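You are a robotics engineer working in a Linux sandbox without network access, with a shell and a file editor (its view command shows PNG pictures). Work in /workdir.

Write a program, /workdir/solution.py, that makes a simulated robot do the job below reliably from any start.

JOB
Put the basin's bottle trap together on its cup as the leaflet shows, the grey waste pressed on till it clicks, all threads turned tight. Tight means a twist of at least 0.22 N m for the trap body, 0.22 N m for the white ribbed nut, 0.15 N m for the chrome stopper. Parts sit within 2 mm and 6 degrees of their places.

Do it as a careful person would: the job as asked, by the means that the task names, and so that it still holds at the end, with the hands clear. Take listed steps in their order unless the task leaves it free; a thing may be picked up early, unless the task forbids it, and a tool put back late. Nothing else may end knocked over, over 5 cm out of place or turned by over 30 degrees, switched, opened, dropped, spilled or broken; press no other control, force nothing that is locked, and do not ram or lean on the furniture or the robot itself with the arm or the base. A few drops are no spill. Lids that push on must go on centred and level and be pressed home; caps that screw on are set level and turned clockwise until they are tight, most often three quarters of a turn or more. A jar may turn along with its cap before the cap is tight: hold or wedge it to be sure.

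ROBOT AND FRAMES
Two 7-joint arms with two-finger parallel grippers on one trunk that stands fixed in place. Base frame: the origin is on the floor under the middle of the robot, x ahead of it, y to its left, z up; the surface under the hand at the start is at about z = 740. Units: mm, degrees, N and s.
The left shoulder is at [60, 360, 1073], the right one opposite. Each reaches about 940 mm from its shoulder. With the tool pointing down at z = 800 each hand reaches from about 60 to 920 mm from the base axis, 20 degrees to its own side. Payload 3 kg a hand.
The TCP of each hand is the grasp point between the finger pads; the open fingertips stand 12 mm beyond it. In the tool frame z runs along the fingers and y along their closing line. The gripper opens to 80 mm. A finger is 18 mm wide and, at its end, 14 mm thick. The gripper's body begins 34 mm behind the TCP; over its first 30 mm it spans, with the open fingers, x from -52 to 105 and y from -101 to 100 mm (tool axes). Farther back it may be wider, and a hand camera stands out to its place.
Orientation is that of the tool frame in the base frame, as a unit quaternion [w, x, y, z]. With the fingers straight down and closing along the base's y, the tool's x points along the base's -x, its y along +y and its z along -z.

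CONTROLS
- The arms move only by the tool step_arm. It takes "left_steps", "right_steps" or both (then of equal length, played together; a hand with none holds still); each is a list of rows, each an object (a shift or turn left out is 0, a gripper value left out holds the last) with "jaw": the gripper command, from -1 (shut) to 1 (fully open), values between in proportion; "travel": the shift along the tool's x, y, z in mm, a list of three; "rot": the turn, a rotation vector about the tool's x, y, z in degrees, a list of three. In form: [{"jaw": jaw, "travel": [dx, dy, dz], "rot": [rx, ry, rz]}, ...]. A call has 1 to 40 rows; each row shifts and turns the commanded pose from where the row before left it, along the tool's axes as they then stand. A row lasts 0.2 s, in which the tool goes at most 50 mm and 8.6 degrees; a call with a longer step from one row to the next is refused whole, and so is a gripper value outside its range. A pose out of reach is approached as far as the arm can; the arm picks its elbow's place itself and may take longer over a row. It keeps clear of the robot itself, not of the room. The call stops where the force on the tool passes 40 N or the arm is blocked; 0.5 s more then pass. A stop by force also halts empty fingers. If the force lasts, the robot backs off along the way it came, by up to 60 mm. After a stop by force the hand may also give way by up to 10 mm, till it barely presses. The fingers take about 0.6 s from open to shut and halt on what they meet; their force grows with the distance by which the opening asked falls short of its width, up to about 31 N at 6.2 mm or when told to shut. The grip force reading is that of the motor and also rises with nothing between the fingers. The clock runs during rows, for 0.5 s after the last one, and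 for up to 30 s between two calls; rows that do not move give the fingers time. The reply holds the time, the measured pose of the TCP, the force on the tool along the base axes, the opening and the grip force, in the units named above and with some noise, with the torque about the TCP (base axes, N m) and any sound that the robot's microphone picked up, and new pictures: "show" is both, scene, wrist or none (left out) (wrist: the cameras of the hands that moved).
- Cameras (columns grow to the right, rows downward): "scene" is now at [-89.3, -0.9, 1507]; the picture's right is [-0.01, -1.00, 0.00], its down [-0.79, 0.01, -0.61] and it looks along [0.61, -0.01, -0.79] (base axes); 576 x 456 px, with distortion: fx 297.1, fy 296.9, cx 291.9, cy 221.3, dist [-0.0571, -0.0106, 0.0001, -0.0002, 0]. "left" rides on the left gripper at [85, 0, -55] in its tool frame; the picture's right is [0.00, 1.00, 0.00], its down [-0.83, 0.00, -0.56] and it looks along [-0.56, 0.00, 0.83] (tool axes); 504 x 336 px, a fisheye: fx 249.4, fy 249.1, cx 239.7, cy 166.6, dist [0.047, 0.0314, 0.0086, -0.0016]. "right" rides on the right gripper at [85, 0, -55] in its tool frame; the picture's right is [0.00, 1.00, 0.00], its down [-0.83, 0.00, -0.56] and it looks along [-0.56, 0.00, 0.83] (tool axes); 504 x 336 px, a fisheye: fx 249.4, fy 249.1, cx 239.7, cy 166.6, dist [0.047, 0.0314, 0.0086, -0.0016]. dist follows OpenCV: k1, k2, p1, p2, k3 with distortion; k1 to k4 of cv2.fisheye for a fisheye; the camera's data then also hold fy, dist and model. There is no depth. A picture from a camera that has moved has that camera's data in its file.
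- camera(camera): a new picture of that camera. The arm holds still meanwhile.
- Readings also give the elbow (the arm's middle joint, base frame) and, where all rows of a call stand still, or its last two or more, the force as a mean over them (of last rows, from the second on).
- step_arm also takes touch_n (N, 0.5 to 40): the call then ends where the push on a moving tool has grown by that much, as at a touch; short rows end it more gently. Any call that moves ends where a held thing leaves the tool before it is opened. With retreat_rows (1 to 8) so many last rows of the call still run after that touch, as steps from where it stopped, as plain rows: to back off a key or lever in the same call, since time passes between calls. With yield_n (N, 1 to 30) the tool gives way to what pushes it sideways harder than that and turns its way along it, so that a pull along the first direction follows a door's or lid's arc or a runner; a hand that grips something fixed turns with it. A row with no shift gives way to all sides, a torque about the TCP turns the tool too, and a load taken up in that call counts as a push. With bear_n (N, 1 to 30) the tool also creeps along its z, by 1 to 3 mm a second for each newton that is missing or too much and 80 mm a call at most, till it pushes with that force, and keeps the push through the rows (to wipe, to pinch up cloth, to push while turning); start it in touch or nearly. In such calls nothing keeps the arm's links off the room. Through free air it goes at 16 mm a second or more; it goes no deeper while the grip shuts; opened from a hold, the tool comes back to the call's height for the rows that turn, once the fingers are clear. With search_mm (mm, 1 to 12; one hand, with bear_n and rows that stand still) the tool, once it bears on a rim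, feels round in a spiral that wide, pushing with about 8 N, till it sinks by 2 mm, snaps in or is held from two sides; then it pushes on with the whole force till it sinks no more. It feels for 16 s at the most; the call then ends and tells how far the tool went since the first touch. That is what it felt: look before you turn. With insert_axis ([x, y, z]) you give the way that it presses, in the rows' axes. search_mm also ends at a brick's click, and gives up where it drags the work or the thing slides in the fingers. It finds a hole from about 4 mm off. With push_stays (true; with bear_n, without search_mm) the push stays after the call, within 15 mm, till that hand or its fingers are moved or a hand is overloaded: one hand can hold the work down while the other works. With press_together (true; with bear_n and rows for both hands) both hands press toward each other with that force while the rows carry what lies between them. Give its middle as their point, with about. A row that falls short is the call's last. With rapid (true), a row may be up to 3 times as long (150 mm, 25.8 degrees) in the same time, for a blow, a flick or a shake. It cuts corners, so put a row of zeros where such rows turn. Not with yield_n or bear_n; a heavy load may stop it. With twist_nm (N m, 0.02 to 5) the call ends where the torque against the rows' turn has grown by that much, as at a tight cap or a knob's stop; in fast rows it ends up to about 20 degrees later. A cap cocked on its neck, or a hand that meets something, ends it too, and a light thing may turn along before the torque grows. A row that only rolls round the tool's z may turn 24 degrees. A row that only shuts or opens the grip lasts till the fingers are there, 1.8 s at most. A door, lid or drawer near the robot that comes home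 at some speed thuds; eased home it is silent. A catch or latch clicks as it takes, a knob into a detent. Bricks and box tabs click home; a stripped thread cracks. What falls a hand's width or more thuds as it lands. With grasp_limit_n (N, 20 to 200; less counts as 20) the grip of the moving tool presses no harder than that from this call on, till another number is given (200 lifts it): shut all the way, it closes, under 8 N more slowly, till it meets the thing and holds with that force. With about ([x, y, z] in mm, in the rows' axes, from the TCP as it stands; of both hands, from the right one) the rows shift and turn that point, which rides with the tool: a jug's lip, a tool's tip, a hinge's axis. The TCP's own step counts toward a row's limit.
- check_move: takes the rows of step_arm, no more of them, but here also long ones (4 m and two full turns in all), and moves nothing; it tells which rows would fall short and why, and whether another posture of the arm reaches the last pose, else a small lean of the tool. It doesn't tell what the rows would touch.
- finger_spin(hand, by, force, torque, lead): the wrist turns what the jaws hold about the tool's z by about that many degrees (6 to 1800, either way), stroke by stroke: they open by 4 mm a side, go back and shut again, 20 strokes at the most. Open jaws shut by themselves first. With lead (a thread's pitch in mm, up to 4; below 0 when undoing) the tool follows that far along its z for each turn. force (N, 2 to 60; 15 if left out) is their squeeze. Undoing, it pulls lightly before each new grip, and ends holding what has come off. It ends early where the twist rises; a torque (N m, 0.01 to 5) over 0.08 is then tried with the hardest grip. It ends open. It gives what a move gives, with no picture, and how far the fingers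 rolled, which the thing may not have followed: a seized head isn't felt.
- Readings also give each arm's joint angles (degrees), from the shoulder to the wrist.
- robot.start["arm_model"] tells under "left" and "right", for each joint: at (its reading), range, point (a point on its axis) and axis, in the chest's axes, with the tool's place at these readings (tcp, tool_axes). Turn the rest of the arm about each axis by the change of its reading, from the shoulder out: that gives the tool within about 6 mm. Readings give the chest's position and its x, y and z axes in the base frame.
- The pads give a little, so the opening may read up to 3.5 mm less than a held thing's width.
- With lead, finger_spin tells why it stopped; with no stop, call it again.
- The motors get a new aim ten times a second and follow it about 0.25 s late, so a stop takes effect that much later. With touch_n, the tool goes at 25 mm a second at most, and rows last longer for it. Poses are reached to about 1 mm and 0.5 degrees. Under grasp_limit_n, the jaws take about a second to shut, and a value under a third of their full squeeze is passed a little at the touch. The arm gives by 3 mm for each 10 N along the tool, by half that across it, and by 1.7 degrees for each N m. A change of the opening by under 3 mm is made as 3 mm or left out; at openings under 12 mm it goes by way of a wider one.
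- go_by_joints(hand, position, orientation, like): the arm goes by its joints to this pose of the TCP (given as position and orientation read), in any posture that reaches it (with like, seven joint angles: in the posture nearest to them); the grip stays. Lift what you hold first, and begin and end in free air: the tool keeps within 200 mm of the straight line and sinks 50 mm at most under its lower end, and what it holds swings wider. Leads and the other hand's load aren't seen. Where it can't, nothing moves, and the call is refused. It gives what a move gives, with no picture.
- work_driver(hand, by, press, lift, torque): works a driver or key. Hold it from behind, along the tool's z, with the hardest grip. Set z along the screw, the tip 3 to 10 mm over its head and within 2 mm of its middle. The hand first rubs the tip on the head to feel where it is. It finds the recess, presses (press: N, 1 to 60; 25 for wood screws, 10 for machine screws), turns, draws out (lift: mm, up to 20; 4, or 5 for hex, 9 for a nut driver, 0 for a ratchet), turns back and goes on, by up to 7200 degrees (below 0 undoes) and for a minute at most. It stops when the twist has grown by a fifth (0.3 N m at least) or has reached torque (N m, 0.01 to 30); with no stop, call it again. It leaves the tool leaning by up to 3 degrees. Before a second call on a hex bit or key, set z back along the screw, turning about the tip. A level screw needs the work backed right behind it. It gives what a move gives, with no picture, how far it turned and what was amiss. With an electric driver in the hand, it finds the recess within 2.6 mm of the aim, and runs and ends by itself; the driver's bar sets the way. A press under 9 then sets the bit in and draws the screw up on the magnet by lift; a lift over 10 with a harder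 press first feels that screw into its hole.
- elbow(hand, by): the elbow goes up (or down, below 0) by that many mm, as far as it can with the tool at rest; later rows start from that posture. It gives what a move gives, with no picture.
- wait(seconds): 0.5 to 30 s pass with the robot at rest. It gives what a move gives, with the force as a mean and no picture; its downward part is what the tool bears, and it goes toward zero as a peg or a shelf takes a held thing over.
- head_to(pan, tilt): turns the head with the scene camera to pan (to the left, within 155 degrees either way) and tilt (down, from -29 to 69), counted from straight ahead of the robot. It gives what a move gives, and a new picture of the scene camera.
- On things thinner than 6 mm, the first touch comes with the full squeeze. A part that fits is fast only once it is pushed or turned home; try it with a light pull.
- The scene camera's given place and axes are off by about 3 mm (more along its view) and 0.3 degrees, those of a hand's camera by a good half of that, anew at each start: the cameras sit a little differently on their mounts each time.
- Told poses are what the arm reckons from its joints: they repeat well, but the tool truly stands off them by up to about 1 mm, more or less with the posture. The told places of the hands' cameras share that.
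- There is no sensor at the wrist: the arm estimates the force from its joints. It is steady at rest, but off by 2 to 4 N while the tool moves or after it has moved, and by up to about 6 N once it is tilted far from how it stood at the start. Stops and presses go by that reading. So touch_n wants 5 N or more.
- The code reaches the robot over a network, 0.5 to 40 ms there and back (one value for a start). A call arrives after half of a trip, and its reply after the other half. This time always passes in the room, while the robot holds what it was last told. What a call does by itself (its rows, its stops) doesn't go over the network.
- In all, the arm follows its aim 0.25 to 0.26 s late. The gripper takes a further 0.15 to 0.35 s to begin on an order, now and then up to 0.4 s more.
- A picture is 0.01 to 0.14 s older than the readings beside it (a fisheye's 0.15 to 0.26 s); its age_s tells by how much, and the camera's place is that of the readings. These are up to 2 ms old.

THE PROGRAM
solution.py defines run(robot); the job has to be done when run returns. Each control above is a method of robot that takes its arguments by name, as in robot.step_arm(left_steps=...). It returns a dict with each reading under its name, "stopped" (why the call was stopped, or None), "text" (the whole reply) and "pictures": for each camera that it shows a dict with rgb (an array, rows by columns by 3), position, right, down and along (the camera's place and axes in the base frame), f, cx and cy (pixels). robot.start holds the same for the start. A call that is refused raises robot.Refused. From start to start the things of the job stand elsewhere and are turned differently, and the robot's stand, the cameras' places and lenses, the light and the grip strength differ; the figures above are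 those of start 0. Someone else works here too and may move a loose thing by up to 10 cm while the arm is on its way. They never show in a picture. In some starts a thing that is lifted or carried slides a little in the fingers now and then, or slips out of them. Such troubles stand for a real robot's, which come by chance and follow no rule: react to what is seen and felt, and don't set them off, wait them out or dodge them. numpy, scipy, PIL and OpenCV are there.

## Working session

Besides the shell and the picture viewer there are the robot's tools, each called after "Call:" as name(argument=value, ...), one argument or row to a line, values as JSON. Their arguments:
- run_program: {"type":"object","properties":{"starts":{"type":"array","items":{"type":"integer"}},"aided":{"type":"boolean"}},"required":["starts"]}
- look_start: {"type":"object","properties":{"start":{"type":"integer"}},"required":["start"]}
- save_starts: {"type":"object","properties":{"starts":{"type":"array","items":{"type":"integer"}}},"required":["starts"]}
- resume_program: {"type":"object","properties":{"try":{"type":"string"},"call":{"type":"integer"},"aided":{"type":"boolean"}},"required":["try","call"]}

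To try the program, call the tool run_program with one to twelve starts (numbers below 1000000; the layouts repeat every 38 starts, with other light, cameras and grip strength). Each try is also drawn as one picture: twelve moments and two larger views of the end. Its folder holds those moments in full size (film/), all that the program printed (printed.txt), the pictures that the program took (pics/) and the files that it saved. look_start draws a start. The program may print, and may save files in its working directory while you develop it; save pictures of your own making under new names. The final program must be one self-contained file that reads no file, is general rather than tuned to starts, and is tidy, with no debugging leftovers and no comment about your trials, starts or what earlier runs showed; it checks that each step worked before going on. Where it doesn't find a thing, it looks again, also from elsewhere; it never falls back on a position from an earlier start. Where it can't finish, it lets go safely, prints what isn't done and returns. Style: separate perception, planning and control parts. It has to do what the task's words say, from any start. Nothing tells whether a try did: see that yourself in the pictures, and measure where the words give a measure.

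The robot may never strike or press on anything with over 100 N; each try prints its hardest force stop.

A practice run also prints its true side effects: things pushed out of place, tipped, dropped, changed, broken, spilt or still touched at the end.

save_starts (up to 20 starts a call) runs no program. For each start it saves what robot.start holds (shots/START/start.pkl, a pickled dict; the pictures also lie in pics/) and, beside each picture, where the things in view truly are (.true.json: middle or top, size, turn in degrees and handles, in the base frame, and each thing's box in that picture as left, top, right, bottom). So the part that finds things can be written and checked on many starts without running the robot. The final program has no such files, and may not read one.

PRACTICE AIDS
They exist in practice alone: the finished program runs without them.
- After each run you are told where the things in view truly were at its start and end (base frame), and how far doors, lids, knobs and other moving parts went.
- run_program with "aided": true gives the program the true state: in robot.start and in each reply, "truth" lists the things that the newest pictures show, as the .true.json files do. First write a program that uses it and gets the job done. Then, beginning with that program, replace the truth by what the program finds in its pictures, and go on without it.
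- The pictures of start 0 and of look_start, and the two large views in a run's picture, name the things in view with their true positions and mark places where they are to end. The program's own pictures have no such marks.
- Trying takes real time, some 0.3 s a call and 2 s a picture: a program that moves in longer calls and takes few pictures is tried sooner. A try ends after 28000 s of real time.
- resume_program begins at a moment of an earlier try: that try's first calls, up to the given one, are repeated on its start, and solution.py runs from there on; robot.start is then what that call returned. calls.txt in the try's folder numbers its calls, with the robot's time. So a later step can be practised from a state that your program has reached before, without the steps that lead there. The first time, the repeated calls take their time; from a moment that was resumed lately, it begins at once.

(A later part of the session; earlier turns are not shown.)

```bash
cd /workdir && cat src/c_planning.py src/c_plans.py
```

```text
# ======================================================================
# Planning
# ======================================================================

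@dataclass
class Plan:
    cost: float
    tool: np.ndarray          # the pose that the tool is to take
    joints: np.ndarray        # the posture in which the arm arrives there, or at a stand-off before it


class Kinematics:
    """Forward and inverse kinematics of one arm, for many postures at once."""

    def __init__(self, model, chest):
        self.zero = np.array(model['at'])
        self.low, self.high = np.array(model['range']).T
        self.low[3] = max(self.low[3], 35)    # keeps the elbow short of full stretch
        self.points = carry(chest, np.array(model['point']))
        axes = np.array(model['axis']) @ chest[:3, :3].T
        self.axes = axes / norm(axes)[:, None]
        self.cross = np.array([np.cross(np.eye(3), axis) for axis in self.axes])
        tool = shift(*model['tcp'])
        tool[:3, :3] = Rotation.from_matrix(np.array(model['tool_axes']).T).as_matrix()
        self.tool = chest @ tool

    def forward(self, joints):
        """Tool poses, and a point on and the direction of each joint's axis."""
        angles = np.radians(joints - self.zero)[:, :, None, None]
        turns = np.eye(3) + np.sin(angles) * self.cross + (1 - np.cos(angles)) * (self.cross @ self.cross)
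        link = np.tile(np.eye(4), (len(joints), 1, 1))
        points, axes = np.empty((2, len(joints), 7, 3))
        for j in range(7):
            points[:, j] = link[:, :3, :3] @ self.points[j] + link[:, :3, 3]
            axes[:, j] = link[:, :3, :3] @ self.axes[j]
            link[:, :3, :3] = link[:, :3, :3] @ turns[:, j]
            link[:, :3, 3] = points[:, j] - link[:, :3, :3] @ self.points[j]
        return link @ self.tool, points, axes

    def solve(self, targets, joints, rounds=40):
        """Postures near `joints` for the target poses, and which of them get there."""
        joints = np.array(np.broadcast_to(joints, (len(targets), 7)), float)
        middle, half = (self.low + self.high) / 2, (self.high - self.low) / 2
        for left in range(rounds, -1, -1):
            tools, points, axes = self.forward(joints)
            twist = Rotation.from_matrix(targets[:, :3, :3] @ tools[:, :3, :3].transpose(0, 2, 1))
            error = np.c_[(targets[:, :3, 3] - tools[:, :3, 3]) / 300, twist.as_rotvec()][..., None]
            if not left:
                break
            columns = np.concatenate([np.cross(axes, tools[:, None, :3, 3] - points) / 300, axes], 2)
            jacobian = columns.transpose(0, 2, 1)
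            ease = -np.radians(joints) * [0, 0, 0.25, 0, 0.05, 0, 0] - 0.5 * ((joints - middle) / half) ** 7
            ease = ease[..., None] * (left > 8)
            step = (ease + columns @ np.linalg.solve(jacobian @ columns + 2e-3 * np.eye(6),
                                                     error - jacobian @ ease))[..., 0]
            step *= np.minimum(1, 0.4 / (abs(step).max(1, keepdims=True) + 1e-9))
            joints = np.clip(joints + np.degrees(step), self.low + 5, self.high - 5)
        return joints, norm(error[..., 0]) < 2e-3

    def strain(self, joints):
        """How awkward postures are: near limits, stretched out or with the elbow swung aside."""
        room = np.minimum(joints - self.low, self.high - joints)
        return ((np.maximum(25 - room, 0) ** 2).sum(-1) / 200 + (joints[..., 2] / 60) ** 2
                + (np.maximum(65 - joints[..., 3], 0) / 15) ** 2
                + (np.maximum(20 - joints[..., 5], 0) / 10) ** 2)

    def reserve(self, joints):
        """How far the last joint lets the tool roll on in the sense that tightens a thread."""
        last = joints[..., 6]
        return self.high[6] - last if self.axes[6] @ self.tool[:3, 2] > 0 else last - self.low[6]

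    def postures(self, targets):
        """The easiest posture for each target pose and its strain (infinite out of reach)."""
        seeds = np.array([[0, 15, 0, 110, 0, 55, roll] for roll in (-160, -45, 70)], float)
        joints, reached = self.solve(np.repeat(targets, len(seeds), 0), np.tile(seeds, (len(targets), 1)))
        strain = np.where(reached, self.strain(joints), np.inf).reshape(len(targets), -1)
        best = np.arange(len(targets)) * len(seeds) + strain.argmin(1)
        return joints[best], strain.min(1)

    def arm_balls(self, joints):
        """Middles and radii of balls that cover the forearm and the wrist."""
        _, points, axes = self.forward(joints)
        elbow, wrist = points[:, 3], points[:, 5]
        middles = [wrist + share * (elbow - wrist) for share in (0, 0.25, 0.5, 0.75, 1)]
        middles += [wrist + 65 * side * axes[:, 5] for side in (-1, 1)]
        return np.stack(middles, 1), np.array([65, 70, 70, 70, 75, 55, 55], float)


def room_of(distance, poses, balls):
    """The least free space round the balls at each pose, by a distance function."""
    return (distance(carry(poses, balls[:, :3])) - balls[:, 3]).min(-1)


def arm_room(world, kinematics, joints):
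    middles, radii = kinematics.arm_balls(joints)
    return (world.distance(middles) - radii).min(-1)


def plan_look(world, hand, target, distance, elevations=(75, 60), headings=steps(12), unlike=None):
    """A Plan for a free view of the target, or None.

    `unlike` is a camera position that the new one should lie well to the side of.
    """
    cameras = np.array([shift(*target) @ turn(Z, heading) @ turn(Y, 90 + elevation) @ turn(Z, 90)
                        @ shift(z=-distance) for elevation in elevations for heading in headings])
    tools = cameras @ turn(X, -6) @ inverse(hand.mount)
    sight = target + (cameras[:, None, :3, 3] - target) * np.linspace(75 / distance, 1, 8)[:, None]
    cost = np.maximum(35 - world.things_distance(sight).min(1), 0) / 5
    if unlike is not None:
        cost += np.maximum(0.75 - norm(cameras[:, :3, 3] - unlike) / distance, 0) * 12
    cost[room_of(world.distance, tools, hand.balls()) < 25] = np.inf
    joints, strain = hand.kinematics.postures(tools)
    cost += strain + norm(joints - hand.joints) / 150
    cost[arm_room(world, hand.kinematics, joints) < 25] = np.inf
    best = cost.argmin()
    return Plan(cost[best], tools[best], joints[best]) if np.isfinite(cost[best]) else None


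def plan_rest(world, hand):
    """Tool pose and posture for an idle hand: up, back, and as far aside as the wall allows."""
    spots = np.array([[380, aside if hand.side == 'left' else -aside, 1150.0] for aside in range(520, 200, -20)])
    goal = shift(*spots[np.argmax(world.wall_distance(spots) > 150)]) @ TOOL_DOWN
    return goal, hand.kinematics.postures(goal[None])[0][0]


def ways_out(kinematics, pose, joints):
    """(length, pose, posture) for the ends of some straight ways up or back from a pose."""
    ways = [(0, 0), (40, 0), (80, 0), (130, 0), (190, 0), (260, 0), (150, 100)]
    back = -X
    if tilt_of(pose) < 115:
        ways, back = ways + [(0, 70), (20, 140), (80, 140)], -pose[:3, 2]
    offsets = np.array(ways) @ [Z, back]
    postures = kinematics.solve(moved(np.tile(pose, (len(ways), 1, 1)), offsets), joints)[0]
    return [(0, pose, joints), *zip(norm(offsets)[1:], kinematics.forward(postures[1:])[0], postures[1:])]


def room_wanted(world, hand, goal, path):
    """The free space that a hand should have at each pose of a way: less near ends that are tight themselves."""
    ends = np.array([hand.pose, goal])
    from_ends = norm(path[..., None, :3, 3] - ends[:, :3, 3])
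    return np.minimum((room_of(world.distance, ends, hand.balls()) - 4 + from_ends / 6).min(-1), 25)


def plan_route(world, hand, goal, goal_joints):
    """How an empty hand gets to a pose: (pose to swing from, pose and posture to swing to), or None.

    The bits before and after the swing are straight lines. A swing is fast, so it must not come
    down to a height at which something might stand unseen.
    """
    kinematics, balls = hand.kinematics, hand.balls()

    def free_ways(pose, joints):
        return [way for way in ways_out(kinematics, pose, joints)
                if not way[0] or min(room_of(world.distance, pose, balls) - 6, 6)
                < room_of(world.distance, kinematics.forward(np.linspace(joints, way[2], 8))[0], balls).min()]

    pairs, tight = itertools.product(free_ways(hand.pose, hand.joints), free_ways(goal, goal_joints)), []
    for (_, start, start_joints), (_, end, end_joints) in sorted(pairs, key=lambda pair: pair[0][0] + pair[1][0]):
        swing = np.linspace(start_joints, end_joints, 40)
        path = kinematics.forward(swing)[0]
        lowest = room_of(lambda points: points[..., 2], path, balls)
        sunk = np.maximum.accumulate(lowest) - lowest
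        if ((sunk < 25) | (room_of(world.headroom, path, balls) > 10)).all():
            wanted = np.maximum(room_wanted(world, hand, goal, path), 8)
            ease = min((room_of(world.distance, path, balls) / wanted).min(), arm_room(world, kinematics, swing).min() / 15)
            if ease >= 1:
                return start, end, end_joints
            if ease > 0.5:
                tight.append((ease, (start, end, end_joints)))
    return max(tight, key=lambda route: route[0])[1] if tight else None


def plan_carry(world, hand, goal, goal_joints):
    """How a hand with a load gets to a pose, no higher than it must: (poses, postures) along the way, or None."""
    kinematics, balls, middle = hand.kinematics, hand.balls(), hand.load.middle[None]
    seeds, lifts = np.linspace(hand.joints, goal_joints, 25), np.arange(0, 280, 20.0)
    line = np.linspace(carry(hand.pose, middle)[0], carry(goal, middle)[0], 25)
    line[:, 2] = line[:, 2].min()
    level = kinematics.forward(seeds)[0]
    level = moved(level, line - carry(level, middle)[:, 0])
    aside = np.sin(np.linspace(0, np.pi, 25))[:, None] * turn(Z, heading_of(line[-1] - line[0]))[:3, 1]
    ways = []
    for bend in (0, 70, -70, 140, -140):
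        poses = np.array([moved(level, bend * aside + lift * Z) for lift in lifts])
        free = room_of(world.distance, poses, balls) > room_wanted(world, hand, goal, poses)
        free = np.minimum.accumulate(free[::-1])[::-1]
        if free[-1].all():
            rise = (lifts[free.argmax(0)] - 25 * np.maximum(abs(np.arange(25)[:, None] - np.arange(25)) - 1, 0)).max(1)
            astray = np.maximum(world.past_board(line + bend * aside) + 40, 0)
            ways.append((np.mean(rise + 3 * astray) + abs(bend) / 4, moved(poses[0], rise[:, None] * Z)))
    for _, path in sorted(ways, key=lambda way: way[0]):
        postures, reached = kinematics.solve(path, seeds)
        if reached[1:].all() and abs(np.diff(postures, axis=0)).max() < 40 and arm_room(world, kinematics, postures).min() > 5:
            return path, postures
    return None


def can_reach(world, hand, plan):
    """Whether the hand has a free way to where it waits for a Plan."""
    planner = plan_carry if hand.load else plan_route
    return planner(world, hand, hand.kinematics.forward(plan.joints[None])[0][0], plan.joints) is not None


FINGER_COUNT = len(finger_balls(0))
MOST_LEAN = 52                # of the tool, when it picks a part up or sets it down
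STAND_OFF = 55                # how far back along the tool a hand waits before it grips
HOLDER_STAND_OFF = 130
AIM_ASIDE = 45                # where the trap stands, along the tool's x, to be seen past the fingers
REGRIP_COST = 25


def lean_of(tools):
    return 180 - tilt_of(tools)


def awkwardness(tools):
    """The cost of gripping with the tool leaning, or with one finger lower than the other."""
    return (lean_of(tools) / 25) ** 2 + (tools[..., 2, 1] / 0.12) ** 2


def crowding(world, tools, balls, but=()):
    """The cost of having things close to the hand at each pose; infinite where it would hit one."""
    room = room_of(lambda points: world.things_distance(points, but), tools, balls)
    return np.where(room < 4, np.inf, (np.maximum(22 - room, 0) / 7) ** 2)


def grazing(floor_distance, tools, balls, give=0):
    """The cost of having the hand close to the floor at each pose; infinite where it dips in by more than `give`."""
    fingers, palm = (room_of(floor_distance, tools, some) for some in np.split(balls, [FINGER_COUNT]))
    cost = (np.maximum(15 - palm, 0) / 4) ** 2 + np.maximum(-fingers, 0) ** 2 / 2
    return np.where((fingers + give > 0.3) & (palm + give > 5), cost, np.inf)


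def ranked_plans(world, hand, tools, costs, stand_offs, apart=1.0):
    """Plans for those of some tool poses that the arm can take: the cheaper ones first, and no two much alike."""
    kinematics, ranked, given = hand.kinematics, np.argsort(costs)[:np.isfinite(costs).sum()], []
    for first in range(0, min(len(ranked), 1000), 100):
        batch = ranked[first:first + 100]
        joints, strain = kinematics.postures(tools[batch])
        waiting, reached = kinematics.solve(stand_offs[batch], joints)
        room = np.minimum(arm_room(world, kinematics, joints), arm_room(world, kinematics, waiting))
        total = np.where(reached & (room > 10), costs[batch] + strain + kinematics.strain(waiting), np.inf)
        for best in np.argsort(total)[:np.isfinite(total).sum()]:
            tool = tools[batch[best]]
            if all(np.linalg.norm((tool - other) * [2, 2, 2, 1 / 30]) > apart for other in given):
                given.append(tool)
                yield Plan(total[best], tool, waiting[best])


def restings(name, grips, opening, give=0):
    """For each grip: the best pose in which to set the part on a floor at height 0, and what that costs."""
    shape, balls = SHAPES[name], hand_balls(opening)
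    poses, costs = np.zeros(grips.shape), np.full(len(grips), np.inf)
    for tilt, roll in itertools.product(REST_TILTS[name], (-90, 90) if name == 'body' else steps(36)):
        pose = turn(Y, tilt) @ turn(Z, roll) @ shift(*-shape.middle)
        pose = moved(pose, -carry(pose, shape.hull)[:, 2].min() * Z)
        tools = pose @ grips
        cost = tilt / 3 + awkwardness(tools) + np.where(lean_of(tools) < MOST_LEAN + give, 0, np.inf)
        cost[cost < costs] += grazing(lambda points: points[..., 2], tools[cost < costs], balls, give)
        poses[cost < costs], costs = pose, np.minimum(cost, costs)
    return poses, costs


@functools.cache
def grip_choices(name):
    """The ways to grip a part, and what each costs in further handling.

    A straight grip is best. Any other serves to set the part down more upright or more freely.
    """
    part = PARTS[name]
    slanted = [shift(y=part.aside) @ turn(Y, slant) @ shift(z=part.grip - part.pivot) @ TOOL_DOWN
               for slant in np.arange(-180, 180, 7.5)]
    grips = np.array([handle @ turn(Z, heading) @ grip for handle in (shift(z=part.pivot), *part.spare_handles)
                      for heading in steps(36) for grip in slanted])
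    grips = grips[np.min([room_of(SHAPES[name].distance, grips @ shift(z=-back), hand_balls(part.opening))
                          for back in (0, 15, 35)], 0) > 0.5]
    costs = restings(name, grips, part.opening)[1] + REGRIP_COST * (lean_of(grips) > 1)
    return grips[np.isfinite(costs)], costs[np.isfinite(costs)]


def with_handy_top(thing):
    """A thing that is alike at both ends, with the higher or nearer end taken for its top."""
    if thing.pose[:3, 2] @ (2 * Z - X) > 0:
        return thing
    return Thing(thing.shape, thing.pose @ shift(z=thing.shape.height) @ turn(Y, 180))


def grip_plans(world, hand, name, tools, costs, opening):
    """Plans for those of some grips on a part for which there is room where it lies, the best first."""
    balls = hand_balls(opening)
    fair = (lean_of(tools) < MOST_LEAN) & (abs(tools[:, 2, 1]) < 0.45)
    tools, costs = tools[fair], (costs + awkwardness(tools))[fair] + grazing(world.floor_distance, tools[fair], balls)
    tools, costs = tools[np.isfinite(costs)], costs[np.isfinite(costs)]
    for back in (0, 15, 35, STAND_OFF):
        costs += crowding(world, tools @ shift(z=-back), balls, but=[name]) / 4
        costs += crowding(world, moved(tools, back * Z), balls, but=[name]) / 4
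    return ranked_plans(world, hand, tools, costs, tools @ shift(z=-STAND_OFF))


def pick_plans(world, hand, name):
    """Plans for gripping a part so that it can be fitted, or set down better."""
    grips, costs = grip_choices(name)
    if name == 'body':
        costs = costs + 2 * (1 + grips[:, 0, 0])      # its outlet is best kept out of the camera's view
    return grip_plans(world, hand, name, world.things[name].pose @ grips, costs, PARTS[name].opening)


def pinch_plans(world, hand, name):
    """Plans for pinching a hemmed-in part across its girth, if only with the fingers' corners."""
    thing, opening = world.things[name], by_girth(name).opening
    length, fingers = thing.shape.height, finger_balls(opening)
    widest = max(thing.shape.pieces[0].tubes, key=lambda tube: tube[1])
    heights = [np.mean(widest[2:])] + ([0.15 * length, 0.6 * length] if length > 51 else [])
    tools = thing.pose @ np.array([shift(z=height) @ turn(Z, heading) @ turn(Y, slant) @ shift(z=-6)
                                   for height in heights for heading in steps(36) for slant in steps(36)])
    tools = moved(tools, np.maximum(1.2 - room_of(world.floor_distance, tools, fingers), 0)[:, None] * Z)
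    tools = tools[np.min([room_of(thing.distance, tools @ shift(z=-back), hand_balls(opening))
                          for back in (0, 15, 35)], 0) > 1]
    return grip_plans(world, hand, name, tools, 0, opening)


def first_in_reach(world, hand, plans):
    """The first of the Plans to which the hand has a free way, or None."""
    return next((plan for plan in itertools.islice(plans, 12) if can_reach(world, hand, plan)), None)


def board_spots(world, margin, spacing):
    return plan_grid(world.board, BOARD_HALF - margin, spacing).reshape(-1, 3)


def edge_risk(world, spots):
    """The cost of working toward the table's front edge, over which a part could roll."""
    return (np.minimum((spots - world.board[:3, 3]) @ world.board[:3, 0], 0) / 45) ** 2


def elbow_room(world, spots):
    """How far spots on the board are from everything that stands up from it."""
    distances = [world.things_distance(spots + height * Z) for height in (5, 30, 80)]
    return np.min(distances + [rails.distance(spots) for rails in world.rails], 0)


def overshadowing(traps, height, parts):
    """The cost of having a trap of that height close to the wrist when a part is picked up."""
    wrists = parts - 0.25 * height * X
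    return (np.maximum(70 + 0.55 * height - norm((wrists - traps)[..., :2]), 0) / 25) ** 2


def plan_work_spots(world, hands):
    """Spots on the board with their costs for building the trap: in easy reach of both hands, with room round them."""
    spots = board_spots(world, 50, 20)
    spots = spots[abs(spots[:, 1]) < 200]
    costs = (np.maximum(100 - elbow_room(world, spots), 0) / 15) ** 2 + (spots[:, 1] / 120) ** 2 + edge_risk(world, spots)
    height = 0
    for name, part in PARTS.items():
        if name in world.things:
            costs += overshadowing(spots, height, world.things[name].middle)
        height = max(height, part.seat + SHAPES[name].height)
    farthest = np.array([shift(*spot + [AIM_ASIDE, 0, 270]) @ TOOL_DOWN for spot in spots])
    for hand in hands:
        costs += hand.kinematics.postures(farthest)[1]
    return spots, costs


def plan_spare_spots(world, hand):
    """Spots on the board with their costs for setting the held part down."""
    reach = hand.load.shape.reach
    spots = board_spots(world, 15 + reach * 0.8, 35)
    room = elbow_room(world, spots) - reach
    costs = (np.maximum(60 - room, 0) / 25) ** 2 + norm(spots - hand.pose[:3, 3]) / 200 + edge_risk(world, spots)
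    if 'cup' in world.things:
        costs += overshadowing(world.things['cup'].middle, world.things['cup'].shape.height, spots)
    return spots, np.where(room > 0, costs, np.inf)


def plan_set_down(world, hand, name, spots, spot_costs, pickers=()):
    """The Plan for resting the held part on one of the spots, or None.

    If there are `pickers`, one of those hands is to get a good grip on it there.
    """
    grip, balls = inverse(hand.load.pose), hand_balls(hand.gripped.opening)
    (resting,), (cost,) = restings(name, grip[None], hand.gripped.opening, give=10)
    order = np.argsort(spot_costs)[:60]
    poses = np.array([shift(*spots[i]) @ turn(Z, heading) @ resting for i in order for heading in steps(18)])
    tools = poses @ grip
    costs = cost + np.repeat(spot_costs[order], 18) + crowding(world, tools, hand.balls())
    costs += norm((tools - hand.pose)[:, :3, 0]) + 3 * poses[:, 0, 2]     # a lying part's top should face the robot
    for away in (tools, tools @ shift(z=-STAND_OFF), moved(tools, STAND_OFF * Z)):
        costs += crowding(world, away, balls) / 2
    plans = ranked_plans(world, hand, tools, costs, moved(tools, STAND_OFF * Z), apart=2.2 if pickers else 1.0)
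    if not pickers:
        return first_in_reach(world, hand, plans)

    def with_next_pick(plan):
        then = world.but_with(name, Thing(hand.load.shape, plan.tool @ hand.load.pose))
        picks = [next(pick_plans(then, picker, name), None) for picker in pickers]
        return plan.cost + 2 * min([pick.cost for pick in picks if pick], default=200)

    return first_in_reach(world, hand, sorted(itertools.islice(plans, 24 if tilt_of(resting) > 1 else 6), key=with_next_pick))


WOUND_UP, MIDWAY, RUN_OUT = 299, 164, 29      # the last joint's reserve in the course of a stroke
STROKE = WOUND_UP - RUN_OUT
TIGHTENING_TURN = 45
# Heights over the cup's foot at which the trap can be held against the twist on each thread.
HOLDS = {'body': (18, 25), 'nut': (18, 25, 50, 65, 85), 'stopper': (18, 25, 50, 65, 85, 167)}


def plan_over(world, hand, height, grip, reserve=MIDWAY, headings=steps(24), aside=0):
    """The Plan for a grip on something that high on the trap, with about that reserve to roll on; or None.

    The hand is to arrive that far `aside`, back along the tool's x.
    """
    kinematics = hand.kinematics
    tools = np.array([world.things['cup'].pose @ shift(z=height) @ turn(Z, heading) @ grip for heading in headings])
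    joints, costs = kinematics.postures(tools)
    waiting, reached = kinematics.solve(tools @ shift(-aside), joints)
    costs += np.where(reached, abs(kinematics.reserve(joints) - reserve) / 60, np.inf)
    costs += crowding(world, tools, hand.balls(), but=['cup'])
    best = costs.argmin()
    return Plan(costs[best], tools[best], waiting[best]) if np.isfinite(costs[best]) else None


def side_grips(shape, name):
    """Grips from the side by which the trap can be held while that part is tightened, and their costs."""
    grips = np.array([turn(Z, heading) @ shift(z=height) @ turn(Y, 90 + pitch) @ turn(Z, roll) @ shift(z=-3)
                      for heading in steps(24) for height in HOLDS[name] for pitch in (0, 7, 14, 21)
                      for roll in (0, 180)])
    room = np.min([room_of(shape.distance, grips @ shift(z=-back), hand_balls(gap))
                   for back, gap in ((0, 68), (0, 80), (25, 80), (50, 80))], 0).reshape(24, -1)
    swing = range(-1, 5 if name == 'body' else 2)     # in steps of heading: the outlet turns with the body
    room = np.min([np.roll(room, -step, 0) for step in swing], 0).ravel()
    return grips[room > 3], np.maximum(6 - room[room > 3], 0)


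def plan_hold(world, hand, holder, name):
    """How the holder keeps the trap still while the hand, now over it, tightens a part; or None.

    It gives the hand's roll from where it is, how far it must lift the trap for the holder to fit,
    and the holder's Plan.
    """
    trap, balls = world.things['cup'], hand_balls(80)
    world, shared = world.but_with('cup', trap), copy.copy(world)
    grips, grip_costs = side_grips(trap.shape, name)
    rolls = hand.reserve - np.arange(WOUND_UP, RUN_OUT + TIGHTENING_TURN, -15)
    top = placed(hand.pose, carry(trap.pose, (PARTS[name].seat + PARTS[name].grip) * Z[None])[0])
    tops = np.array([top @ turn(Z, roll) for roll in rolls])
    swept = hand_balls(PARTS[name].opening)
    swept = np.vstack([np.c_[carry(turn(Z, degrees), swept[:, :3]), swept[:, 3]]
                       for degrees in np.linspace(0, TIGHTENING_TURN, 4)])
    for lift in (0, 45, 70, 100, 130):
        tools = moved(trap.pose, lift * Z) @ grips
        costs = grip_costs + sum(crowding(world, tools @ shift(z=-back), balls, but=['cup'])
                                 for back in np.linspace(0, HOLDER_STAND_OFF, 5)) / 3
        costs[room_of(world.floor_distance, tools, balls) < 10] = np.inf
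        costs[tools[:, 1, 2] * (1 if holder.side == 'right' else -1) < 0.1] = np.inf
        plans = ranked_plans(world, holder, tools, costs, tools @ shift(z=-HOLDER_STAND_OFF), apart=0)
        for plan in (plan for plan in plans if plan.cost < 12):
            middles = carry(plan.tool, balls[:, :3]) - lift * Z
            room = room_of(lambda points: (norm(points[..., None, :] - middles) - balls[:, 3]).min(-1), tops, swept)
            shared.idle_arm = hand.bulk(rolls[room.argmax()])
            if room.max() > 14 and can_reach(shared, holder, plan):
                return rolls[room.argmax()], lift, plan
    return None
```

```bash
cd /workdir && cat src/a_geometry.py; cat dev/dbg.py; cat dev/build.sh
```

```text
"""Puts a basin's bottle trap together on its cup with a two-armed robot.

The file has five parts: geometry and shapes, perception, planning, control, and
the job itself. Units are mm, degrees, N and N m. A pose is a 4x4 matrix (or a
stack of them), in the base frame unless it says otherwise.
"""
import copy
import functools
import itertools
from dataclasses import dataclass, replace

import cv2
import numpy as np
from scipy.spatial.transform import Rotation

# ======================================================================
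# Geometry and shapes
# ======================================================================

X, Y, Z = np.eye(3)


class Trouble(Exception):
    """A step did not go as it should."""


def shift(x=0.0, y=0.0, z=0.0):
    pose = np.eye(4)
    pose[:3, 3] = x, y, z
    return pose


def turn(axis, degrees):
    pose = np.eye(4)
    pose[:3, :3] = cv2.Rodrigues(np.radians(degrees) * np.asarray(axis, float))[0]
    return pose


def moved(pose, offset):
    """The pose shifted along the base axes."""
    pose = np.array(pose)
    pose[..., :3, 3] += offset
    return pose


def placed(pose, position):
    """The pose with its origin put there."""
    return moved(pose, position - pose[:3, 3])


def spun(pose, axis, degrees, about):
    """The pose turned about a line through the point `about`."""
    return moved(turn(axis, degrees) @ moved(pose, -about), about)


def carry(pose, points):
    """Points of a frame, in the frame that `pose` is given in."""
    return points @ np.swapaxes(pose[..., :3, :3], -1, -2) + pose[..., None, :3, 3]


def inverse(pose):
    return np.linalg.inv(pose)


def norm(vectors):
    return np.linalg.norm(vectors, axis=-1)


def tilt_of(pose):
    """Angle between the pose's z and the vertical."""
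    return np.degrees(np.arccos(np.clip(pose[..., 2, 2], -1, 1)))


def heading_of(vector):
    return np.degrees(np.arctan2(vector[1], vector[0]))


def axis_angle(first, second):
    """Angle between the z axes of two poses."""
    return tilt_of(inverse(first) @ second)


def levelled(pose):
    """The pose with its z turned upright by the shortest way."""
    side = np.cross(pose[:3, 2], Z)
    return spun(pose, side / (norm(side) + 1e-12), tilt_of(pose), pose[:3, 3])


def steps(count):
    """Evenly spread angles round a circle."""
    return np.arange(count) * 360.0 / count


def circle(radius, z, count):
    angles = np.radians(steps(count))
    return np.c_[radius * np.cos(angles), radius * np.sin(angles), np.full(count, z)]


TOOL_DOWN = turn(Y, 180)


@dataclass
class Piece:
    """A solid of revolution about the z of `frame`.

    tubes: (inner radius, outer radius, bottom, top) of the stuff it is made of.
    rims: (radius, height) of the circles that show as edges in a picture.
    """
    frame: np.ndarray
    tubes: list
    rims: list


class Shape:
    """A rigid thing made of pieces; its origin is the middle of its foot."""

    def __init__(self, *pieces):
        self.pieces = pieces
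        self.hull = np.vstack([
            carry(piece.frame, circle(outer, z, 16))
            for piece in pieces for _, outer, bottom, top in piece.tubes
            for z in np.linspace(bottom, top, 2 + int((top - bottom) / 25))])
        rims = [carry(piece.frame, circle(radius, z, 6 + int(radius * 1.2)))
                for piece in pieces for radius, z in piece.rims] or [np.zeros((0, 3))]
        self.rim_points = np.vstack(rims)
        self.rim_ways = np.vstack([(np.roll(rim, -1, 0) - np.roll(rim, 1, 0)) / 2 for rim in rims])
        self.skin = np.vstack([
            carry(piece.frame, circle(radius, z, 12))
            for piece in pieces for inner, outer, bottom, top in piece.tubes
            for radius, z in [((inner + outer) / 2, bottom), ((inner + outer) / 2, top)]
            + [(outer, z) for z in np.arange(bottom + 6, top - 4, 16)]])
        self.height = self.hull[:, 2].max()
        self.middle = np.array([0, 0, self.height / 2])
        self.reach = norm(self.hull - self.middle).max()

    def topped(self, other, height):
        """This shape with another one sitting at that height."""
        return Shape(*self.pieces, *(Piece(shift(z=height) @ p.frame, p.tubes, p.rims)
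                                     for p in other.pieces))

    def crown(self, depth=30):
        """The round top of this shape, down to that depth."""
        pieces = []
        for piece in self.pieces:
            cut = self.height - depth - piece.frame[2, 3]
            tubes = [(inner, outer, max(bottom, cut), top) for inner, outer, bottom, top in piece.tubes if top > cut]
            if tubes and tilt_of(piece.frame) < 1:
                pieces.append(Piece(piece.frame, tubes, [rim for rim in piece.rims if rim[1] > cut]))
        return Shape(*pieces)

    def distance(self, points):
        """How far points (in the shape's frame) are from the stuff; 0 inside."""
        nearest = np.full(points.shape[:-1], np.inf)
        for piece in self.pieces:
            local = (points - piece.frame[:3, 3]) @ piece.frame[:3, :3]
            radius, z = np.hypot(local[..., 0], local[..., 1]), local[..., 2]
            for inner, outer, bottom, top in piece.tubes:
                across = np.maximum(np.maximum(inner - radius, radius - outer), 0)
                along = np.maximum(np.maximum(bottom - z, z - top), 0)
                nearest = np.minimum(nearest, np.hypot(across, along))
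        return nearest

    def outline(self, eye):
        """Points on the edges that show from the eye, and the stretch of edge each stands for."""
        points, ways = [self.rim_points], [self.rim_ways]
        for piece in self.pieces:
            x, y, _ = (eye - piece.frame[:3, 3]) @ piece.frame[:3, :3]
            for _, outer, bottom, top in piece.tubes:
                count = int((top - bottom) / 4.5)
                if count > 1 and np.hypot(x, y) > outer + 1:
                    angles = np.arctan2(y, x) + np.repeat([-1, 1], count) * np.arccos(outer / np.hypot(x, y))
                    heights = bottom + (top - bottom) * np.tile(np.arange(count) + 0.5, 2) / count
                    points.append(carry(piece.frame, np.c_[outer * np.cos(angles), outer * np.sin(angles), heights]))
                    ways.append(np.tile(piece.frame[:3, 2] * (top - bottom) / count, (2 * count, 1)))
        points, ways = np.vstack(points), np.vstack(ways)
        shown = ~self.hides(points, eye)
        return points[shown], ways[shown]

    def hides(self, points, eye, skin=0.25):
        """Which of the points the shape hides from the eye (both in its frame)."""
        hidden = np.zeros(len(points), bool)
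        for piece in self.pieces:
            start = (points - piece.frame[:3, 3]) @ piece.frame[:3, :3]
            way = (eye - points) @ piece.frame[:3, :3] + 1e-9
            inner, outer, bottom, top = np.array(piece.tubes, float).T[:, :, None]
            enter = (bottom + skin - start[:, 2]) / way[:, 2]
            leave = (top - skin - start[:, 2]) / way[:, 2]
            first = np.maximum(np.minimum(enter, leave), 1.6 / norm(way))     # edges are rounded off
            last = np.minimum(np.maximum(enter, leave), 1)
            a = way[:, 0] ** 2 + way[:, 1] ** 2
            b = start[:, 0] * way[:, 0] + start[:, 1] * way[:, 1]
            c = start[:, 0] ** 2 + start[:, 1] ** 2
            closest = np.minimum(np.maximum(-b / a, first), last)
            near, at_first, at_last = ((a * t + 2 * b) * t + c for t in (closest, first, last))
            walled = (np.maximum(at_first, at_last) > (inner + skin) ** 2) | (inner == 0)
            hidden |= ((first < last) & (near < (outer - skin) ** 2) & walled).any(0)
        return hidden


def round_shape(tubes, rims):
    return Shape(Piece(np.eye(4), tubes, rims))


SHAPES = {
    'cup': round_shape([(0, 27.1, 0, 3), (19.3, 27.1, 3, 36), (19.3, 22.4, 36, 52)],
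                       [(27, 2.1), (26.9, 36.7), (22.45, 51.5), (19.35, 52.4)]),
    'seal': round_shape([(23, 27.4, 0, 5)], [(23.45, 0.7), (23.05, 4.3), (27.35, 0.5), (27.5, 4.9)]),
    'body': Shape(
        Piece(np.eye(4), [(23.4, 28.2, 0, 14.2), (0, 25.6, 14.2, 58.6), (0, 22, 58.6, 62.5), (16.2, 20.6, 62.5, 84)],
              [(28.3, 1.4), (24.4, 0), (27.95, 14.2), (25.6, 58.6), (21.5, 62.5), (20.5, 83.7), (16.2, 83.4)]),
        Piece(shift(z=36.5) @ turn(Y, 90), [(0, 17.4, 20, 44), (0, 21.2, 44, 57.5)],
              [(21, 44.3), (20.5, 57.5), (15.6, 57.5)])),
    'pipe': round_shape([(13.2, 15.8, 0, 92)], [(13.25, 0), (13.25, 92.3), (15.9, 0.8), (16, 91.6)]),
    'washer': round_shape([(16.4, 20.3, 0, 9)], [(16.75, 1), (16.4, 8.1), (20.25, 0.3), (20.3, 9.1)]),
    'nut': round_shape([(21, 25.6, 0, 19), (16.3, 25.6, 19, 22)],
                       [(25.6, 1.5), (21.1, 1.5), (25.55, 21.4), (16.4, 22.45)]),
    'waste': round_shape([(16.5, 20.4, 0, 25), (16.5, 28, 25, 29), (16.5, 19.7, 29, 33), (0, 16.5, 18, 22),
                          (0, 4, 22, 50)],
                         [(20.5, 0.9), (16.6, 0), (27.9, 25.3), (28.05, 29), (19.7, 32.7), (16.5, 33.2), (3.3, 50.3)]),
    'gasket': round_shape([(20.6, 28, 0, 6)], [(20.6, 1.1), (20.6, 5.5), (28.2, 0.9), (27.95, 6)]),
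    'strainer': round_shape([(4.2, 14, 0, 8.8), (4.2, 28.6, 8.8, 10.6), (4.2, 27, 10.6, 12)],
                            [(14, 0), (28.8, 9.6), (27.15, 12), (4.3, 12.2)]),
    'stopper': round_shape([(0, 10, 0, 12.5), (0, 18.1, 12.5, 22), (0, 8, 22, 24)],
                           [(9.85, 0.2), (17.9, 12.4), (18.15, 20.8), (17.6, 22)]),
}

# The tilts at which each part can rest on a level surface.
REST_TILTS = {'cup': (0, 90), 'seal': (0,), 'body': (0, 93), 'pipe': (0, 90), 'washer': (0,), 'nut': (0, 90, 180),
              'waste': (0, 73, 138), 'gasket': (0,), 'strainer': (0, 31, 180), 'stopper': (0, 56, 180)}
ON_RAILS = ('seal', 'gasket')


@dataclass
class Part:
    """How a part is handled. The first three heights are of its foot over the cup's; the others count from its foot."""
    title: str
    meets: float              # where it first meets the trap
    lands: float              # where it stops when it is put on
    seat: float               # where it sits in the end
    grip: float               # height of the TCP in a straight grip
    pivot: float              # height about which a slanted grip is turned
    width: float              # finger gap when it is held
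    aside: float = 0.0        # how far off its axis a ring is gripped by its wall
    soft: bool = False        # it squashes between the fingers
    press: tuple = None       # finger gap and height of the face for pressing it down
    pitch: float = None       # of its thread
    tight: float = None       # the twist that it must have
    spare_handles: tuple = ()  # other round places by which it can be moved

    @property
    def opening(self):
        return 16.0 if self.aside else self.width + (28 if self.soft else 16)

    @property
    def ring(self):
        return self.soft or self.aside > 0


# In the leaflet's order.
PARTS = {
    'cup': Part('trap cup', 0, 0, 0, 30, 24, 53),
    'seal': Part('red seal', 52, 50.5, 36, 13.5, 4, 5, aside=24.2, press=(47, 5)),
    'body': Part('trap body', 52, 47, 41, 77, 73, 40.7, press=(24, 84), pitch=2.0, tight=0.22,
                 spare_handles=(shift(51, 0, 36.5) @ turn(Y, 90),)),
    'pipe': Part('chrome pipe', 125, 81, 81, 82, 76, 30.8, press=(14, 92),
                 spare_handles=(shift(z=46), shift(z=16))),
    'washer': Part('blue washer', 173, 169, 125, 16, 7, 5.5, aside=17.5, press=(34.5, 9)),
    'nut': Part('white ribbed nut', 173, 122, 116, 26, 17, 50, press=(38, 22), pitch=2.0, tight=0.22),
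    'waste': Part('grey waste', 173, 160, 155, 29, 27, 54.6, press=(43, 29)),
    'gasket': Part('black gasket', 188, 188, 184, 12.5, 4, 40, soft=True, press=(43, 6)),
    'strainer': Part('chrome strainer', 205, 183, 182, 16, 10, 55, press=(24, 12)),
    'stopper': Part('chrome stopper', 205, 202, 194, 22, 17, 35.2, press=(18, 22), pitch=1.25, tight=0.15),
}


def by_girth(name):
    """How a part is handled when it is pinched across its whole girth, just to be moved."""
    part, girth = PARTS[name], 2 * max(outer for _, outer, _, _ in SHAPES[name].pieces[0].tubes)
    return replace(part, aside=0.0, soft=part.ring, width=girth - (14 if part.ring else 3))


def built(name, with_it=True):
    """The shape of the trap when it is built up to this part."""
    shape = SHAPES['cup']
    for other in list(PARTS)[1:list(PARTS).index(name) + with_it]:
        shape = shape.topped(SHAPES[other], PARTS[other].seat)
    return shape


TABLE_Z = 740.0
BOARD_Z = 750.0
BOARD_HALF = np.array([140.0, 330.0])
RAIL_Z = 758.0
RAILS = round_shape([(0, 33, 0, RAIL_Z - BOARD_Z)], [])
LEAFLET_HALF = 210.0          # half its width; its origin is the middle of its front edge
LEAFLET_TOP = np.array([135.0, 265.0])   # how far back and how high its upper edge is
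LEAFLET_DEPTH = 193.0


def finger_balls(gap):
    """Balls (x, y, z, radius) in the tool frame that cover the fingers."""
    tips = [(x, out, z, 2) for x in (-7, 0, 7) for out in (2, 7.5, 13) for z in (10, 3, -4)]
    shanks = [(x, out, z, 6) for x in (-4.5, 4.5) for out, z in ((14, -10), (19, -18), (20, -28), (8, -30))]
    finger = np.array(tips + shanks, float) + [0, gap / 2, 0, 0]
    return np.vstack([finger, finger * [1, -1, 1, 1]])


HAND_BALLS = np.array(
    [(x, y, -48, 14) for x in (-13, 0, 13) for y in np.linspace(-87, 87, 13)]      # front of the palm
    + [(0, y, -75, 31) for y in np.linspace(-72, 72, 7)]                           # back of the palm
    + [(-38, 0, -66, 18), (-38, 0, -84, 18)]                                       # cable box
    + [(88, 0, -60, 23), (55, 0, -80, 15)]                                         # camera and its stay
    + [(0, y, -122, 28) for y in (-60, 60)] + [(0, 0, -135, 50), (0, 0, -205, 60)],  # last two links
    float)


def hand_balls(gap):
    return np.vstack([finger_balls(gap), HAND_BALLS])


@dataclass
class Thing:
    shape: Shape
    pose: np.ndarray

    @property
    def middle(self):
        return carry(self.pose, self.shape.middle[None])[0]

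    def distance(self, points):
        local = (points - self.pose[:3, 3]) @ self.pose[:3, :3]
        rough = norm(local - self.shape.middle) - self.shape.reach
        near = rough < 110
        rough[near] = self.shape.distance(local[near])
        return rough

    def hides(self, points, eye, skin=0.25):
        local = carry(inverse(self.pose), np.vstack([points, eye]))
        return self.shape.hides(local[:-1], local[-1], skin)


class World:
    """Where everything is known to be."""

    def __init__(self):
        self.board = None
        self.leaflet = None
        self.wall = None          # how far to the right of the board's middle
        self.rails = []
        self.idle_arm = None      # balls round the arm that is not at work
        self.things = {}          # by name; 'cup' is the trap as far as it is built

    def but_with(self, name, thing):
        """The world as it would be with a thing in another place, and neither arm in the way."""
        world = copy.copy(self)
        world.things, world.idle_arm = {**self.things, name: thing}, None
        return world

    def past_board(self, points):
        """How far points lie outside the board's outline, seen from above; below 0 inside."""
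        local = (points - self.board[:3, 3]) @ self.board[:3, :2]
        return (abs(local) - BOARD_HALF).max(-1)

    def floor_at(self, points):
        return np.where(self.past_board(points) < 0, BOARD_Z, TABLE_Z)

    def floor_distance(self, points):
        distance = points[..., 2] - TABLE_Z
        if self.board is not None:
            distance = np.minimum(distance, np.maximum(self.past_board(points), points[..., 2] - BOARD_Z))
        for rails in self.rails:
            distance = np.minimum(distance, rails.distance(points))
        return distance

    def leaflet_distance(self, points):
        if self.leaflet is None:
            return np.full(points.shape[:-1], np.inf)
        back, side, up = np.moveaxis((points - self.leaflet[:3, 3]) @ self.leaflet[:3, :3], -1, 0)
        face = (up * LEAFLET_TOP[0] - back * LEAFLET_TOP[1]) / norm(LEAFLET_TOP)
        return np.max([face, abs(side) - LEAFLET_HALF, up - LEAFLET_TOP[1], back - LEAFLET_DEPTH], 0) - 10

    def wall_distance(self, points):
        return (points - self.board[:3, 3]) @ self.board[:3, 1] + self.wall

    def headroom(self, points):
        """How far points are above anything that may stand under them, seen or not."""
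        tops = np.full(points.shape[:-1], SHAPES['pipe'].height)
        if trap := self.things.get('cup'):
            tops = np.maximum(tops, trap.shape.height * (norm((points - trap.middle)[..., :2]) < 110))
        return points[..., 2] - BOARD_Z - tops

    def things_distance(self, points, but=()):
        distance = np.minimum(self.leaflet_distance(points), self.wall_distance(points))
        for *middle, radius in self.idle_arm if self.idle_arm is not None else ():
            distance = np.minimum(distance, norm(points - middle) - radius)
        for name, thing in self.things.items():
            if name not in but:
                distance = np.minimum(distance, thing.distance(points))
        return distance

    def distance(self, points, but=()):
        return np.minimum(self.floor_distance(points), self.things_distance(points, but))


# ---- development harness ----
import pickle, sys, time, traceback
np.set_printoptions(suppress=True,linewidth=200)
SHORT={'trap cup':'cup','red seal':'seal','trap body':'body','chrome pipe':'pipe','blue washer':'washer','white ribbed nut':'nut','grey waste':'waste','black gasket':'gasket','chrome strainer':'strainer','chrome stopper':'stopper','trap parts board':'board','trap leaflet':'leaflet'}
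DBG=dict(n=0,log=[],views=[],truth={},states={},part=None,fitter=None)
def _chain():
    f=sys._getframe(2); out=[]
    while f and f.f_code.co_name!='run':
        if f.f_code.co_name not in('play','go','work','fit_part','_fit_part','_look','_call','finish_part'): out.append(f.f_code.co_name)
        f=f.f_back
    return '>'.join(out[::-1])
_call0=Rig.call
def _call(self,control,**kw):
    DBG['n']+=1
    try: r=_call0(self,control,**kw)
    except Refusal as e: note('REFUSED',str(e)[:200]); raise
    side=kw.get('hand') or ('left' if 'left_steps' in kw else 'right')
    for t in r.get('truth') or []: DBG['truth'][SHORT.get(t['name'],t['name'])]=t
    tr=''
    if r.get('pictures'):
        for n in dict.fromkeys((DBG['part'],'cup')):
            t=DBG['truth'].get(n)
            if t: tr+=f" |{n} {[int(v) for v in t['centre'][:2]]} z{[int(v) for v in t['foot_top_z']]} t{t['tilt']:.0f} y{t['yaw']:.0f}"
    R=self.readings
    DBG['log'].append(f"{DBG['n']} {R['time']:.0f}s {DBG['part']} {_chain()} {side[0]} {R[side+'_position']} F{R[side+'_ft_force']} Tz{R[side+'_ft_torque'][2]} g{R[side+'_finger_gap']}/{R[side+'_grip_force']:.0f} q{R[side+'_joint angles'][3]:.0f}/{R[side+'_joint angles'][6]:.0f}"
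        .replace(', ',' ')+(f" STOP {r['stopped'].split(': ',1)[-1][:40]}" if r.get('stopped') else '')+(f" HEARD {r['heard']}" if r.get('heard') else '')+tr)
    return r
Rig.call=_call
_look0=Hand.look
def _look(self,*a,**k):
    v=_look0(self,*a,**k); pic=dict(self.rig.readings['pictures'][self.side]); pic['rgb']=cv2.imencode('.png',pic['rgb'])[1]
    W=self.rig.world
    DBG['views'].append(dict(n=DBG['n'],part=DBG['part'],tag=_chain(),pic=pic,side=self.side,tool=self.pose,mount=self.mount,gap=self.gap,truth=dict(DBG['truth']),
        things={n:t.pose.copy() for n,t in W.things.items()},load=self.load and self.load.pose.copy(),board=W.board,leaflet=W.leaflet,wall=W.wall))
    return v
Hand.look=_look
_print0=print
def print(*a,**k):
    DBG['log'].append('## '+' '.join(map(str,a)))
    if not str(a[0]).startswith('   '): _print0(DBG['n'],*a,**k)
def note(*a): DBG['log'].append('## '+' '.join(map(str,a)))
def _wrap(name,show):
    f=globals()[name]
    def g(*a,**k):
        r=f(*a,**k); note(name,show(r,*a)); return r
    globals()[name]=g
_wrap('find_load',lambda r,v,n,l,*_:f"d{(r.pose-l.pose)[:3,3].round(1)} at{r.pose[:3,3].round(1)} lean {lean_of(r.pose):.1f} fit {fitness(r.shape,v.tool@r.pose,[v]):.2f}")
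_wrap('find_top',lambda r,v,t,*_:f"{r[0]:.2f} at{r[1][:2,3].round(1)} d{(r[1]-t.pose)[:2,3].round(1)}")
_wrap('find_trap',lambda r,v,sh,g,*_:f"{r[0]:.2f} at{r[1][:2,3].round(1)} d{(r[1]-g)[:2,3].round(1)} yaw {heading_of(r[1][:3,0]):.0f}")
_wrap('study_part',lambda r,*_: r and f"{r[0]:.2f} at{r[1].middle.round(1)} tilt {tilt_of(r[1].pose):.0f}")
_fit_part0=Fitter.fit_part
def _fit_part(self,name,*a,**k):
    DBG['part']=name; DBG['fitter']=self; W=self.world
    DBG['states'][DBG['n']]=dict(part=name,board=W.board,leaflet=W.leaflet,wall=W.wall,rails=[r.pose for r in W.rails],things={n:t.pose.copy() for n,t in W.things.items()},
        done=list(self.done),hands=[(h.mount,h.parked,h.parked_bulk) for h in self.rig.hands],
        start={k:v for k,v in DBG['start'].items() if k in('arm_model','chest position','chest axes')})
    note('BEGIN',name,'cpu %.0f'%time.process_time())
    return _fit_part0(self,name,*a,**k)
Fitter.fit_part=_fit_part
_run0=run
def run(robot):
    DBG['start']=dict(robot.start)
    try:
        if 'STATE' in globals(): _resume(robot)
        _run0(robot)
    except Exception: _print0(traceback.format_exc()[-900:])
    finally:
        open('log.txt','w').write('\n'.join(DBG['log'])+'\n'); pickle.dump(DBG['views'],open('views.pkl','wb')); pickle.dump(DBG['states'],open('states.pkl','wb'))
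        _print0('calls',DBG['n'],'pictures',len(DBG['views']),'cpu %.0f'%time.process_time())
def _resume(robot):
    S=pickle.loads(STATE); DBG['n']=S['n']; DBG['start'].update(S['start']); robot.start.update(S['start'])
    robot.start['pictures']={'left':None,'right':None}; globals()['find_mount']=lambda p:None
    init=Fitter.__init__
    def _init(self,rig):
        init(self,rig); W=self.world
        W.board,W.leaflet,W.wall=S['board'],S['leaflet'],S['wall']; W.rails=[Thing(RAILS,p) for p in S['rails']]
        W.things={n:Thing(SHAPES[n],p) for n,p in S['things'].items()}; self.done=S['done']
        if S['part']!='cup': self.trap.shape=built(S['part'],False)
        for h,(m,p,b) in zip(rig.hands,S['hands']): h.mount,h.parked,h.parked_bulk=m,p,b
    Fitter.__init__=_init; Lookout.read_room=lambda self:None
    skip=list(S['done']); S['done'].clear(); fp=Fitter.fit_part
    Fitter.fit_part=lambda self,name,*a,**k: None if name in skip else fp(self,name,*a,**k)
#!/bin/sh
cd /workdir; cat src/[a-z]_*.py "$@" > solution.py
```

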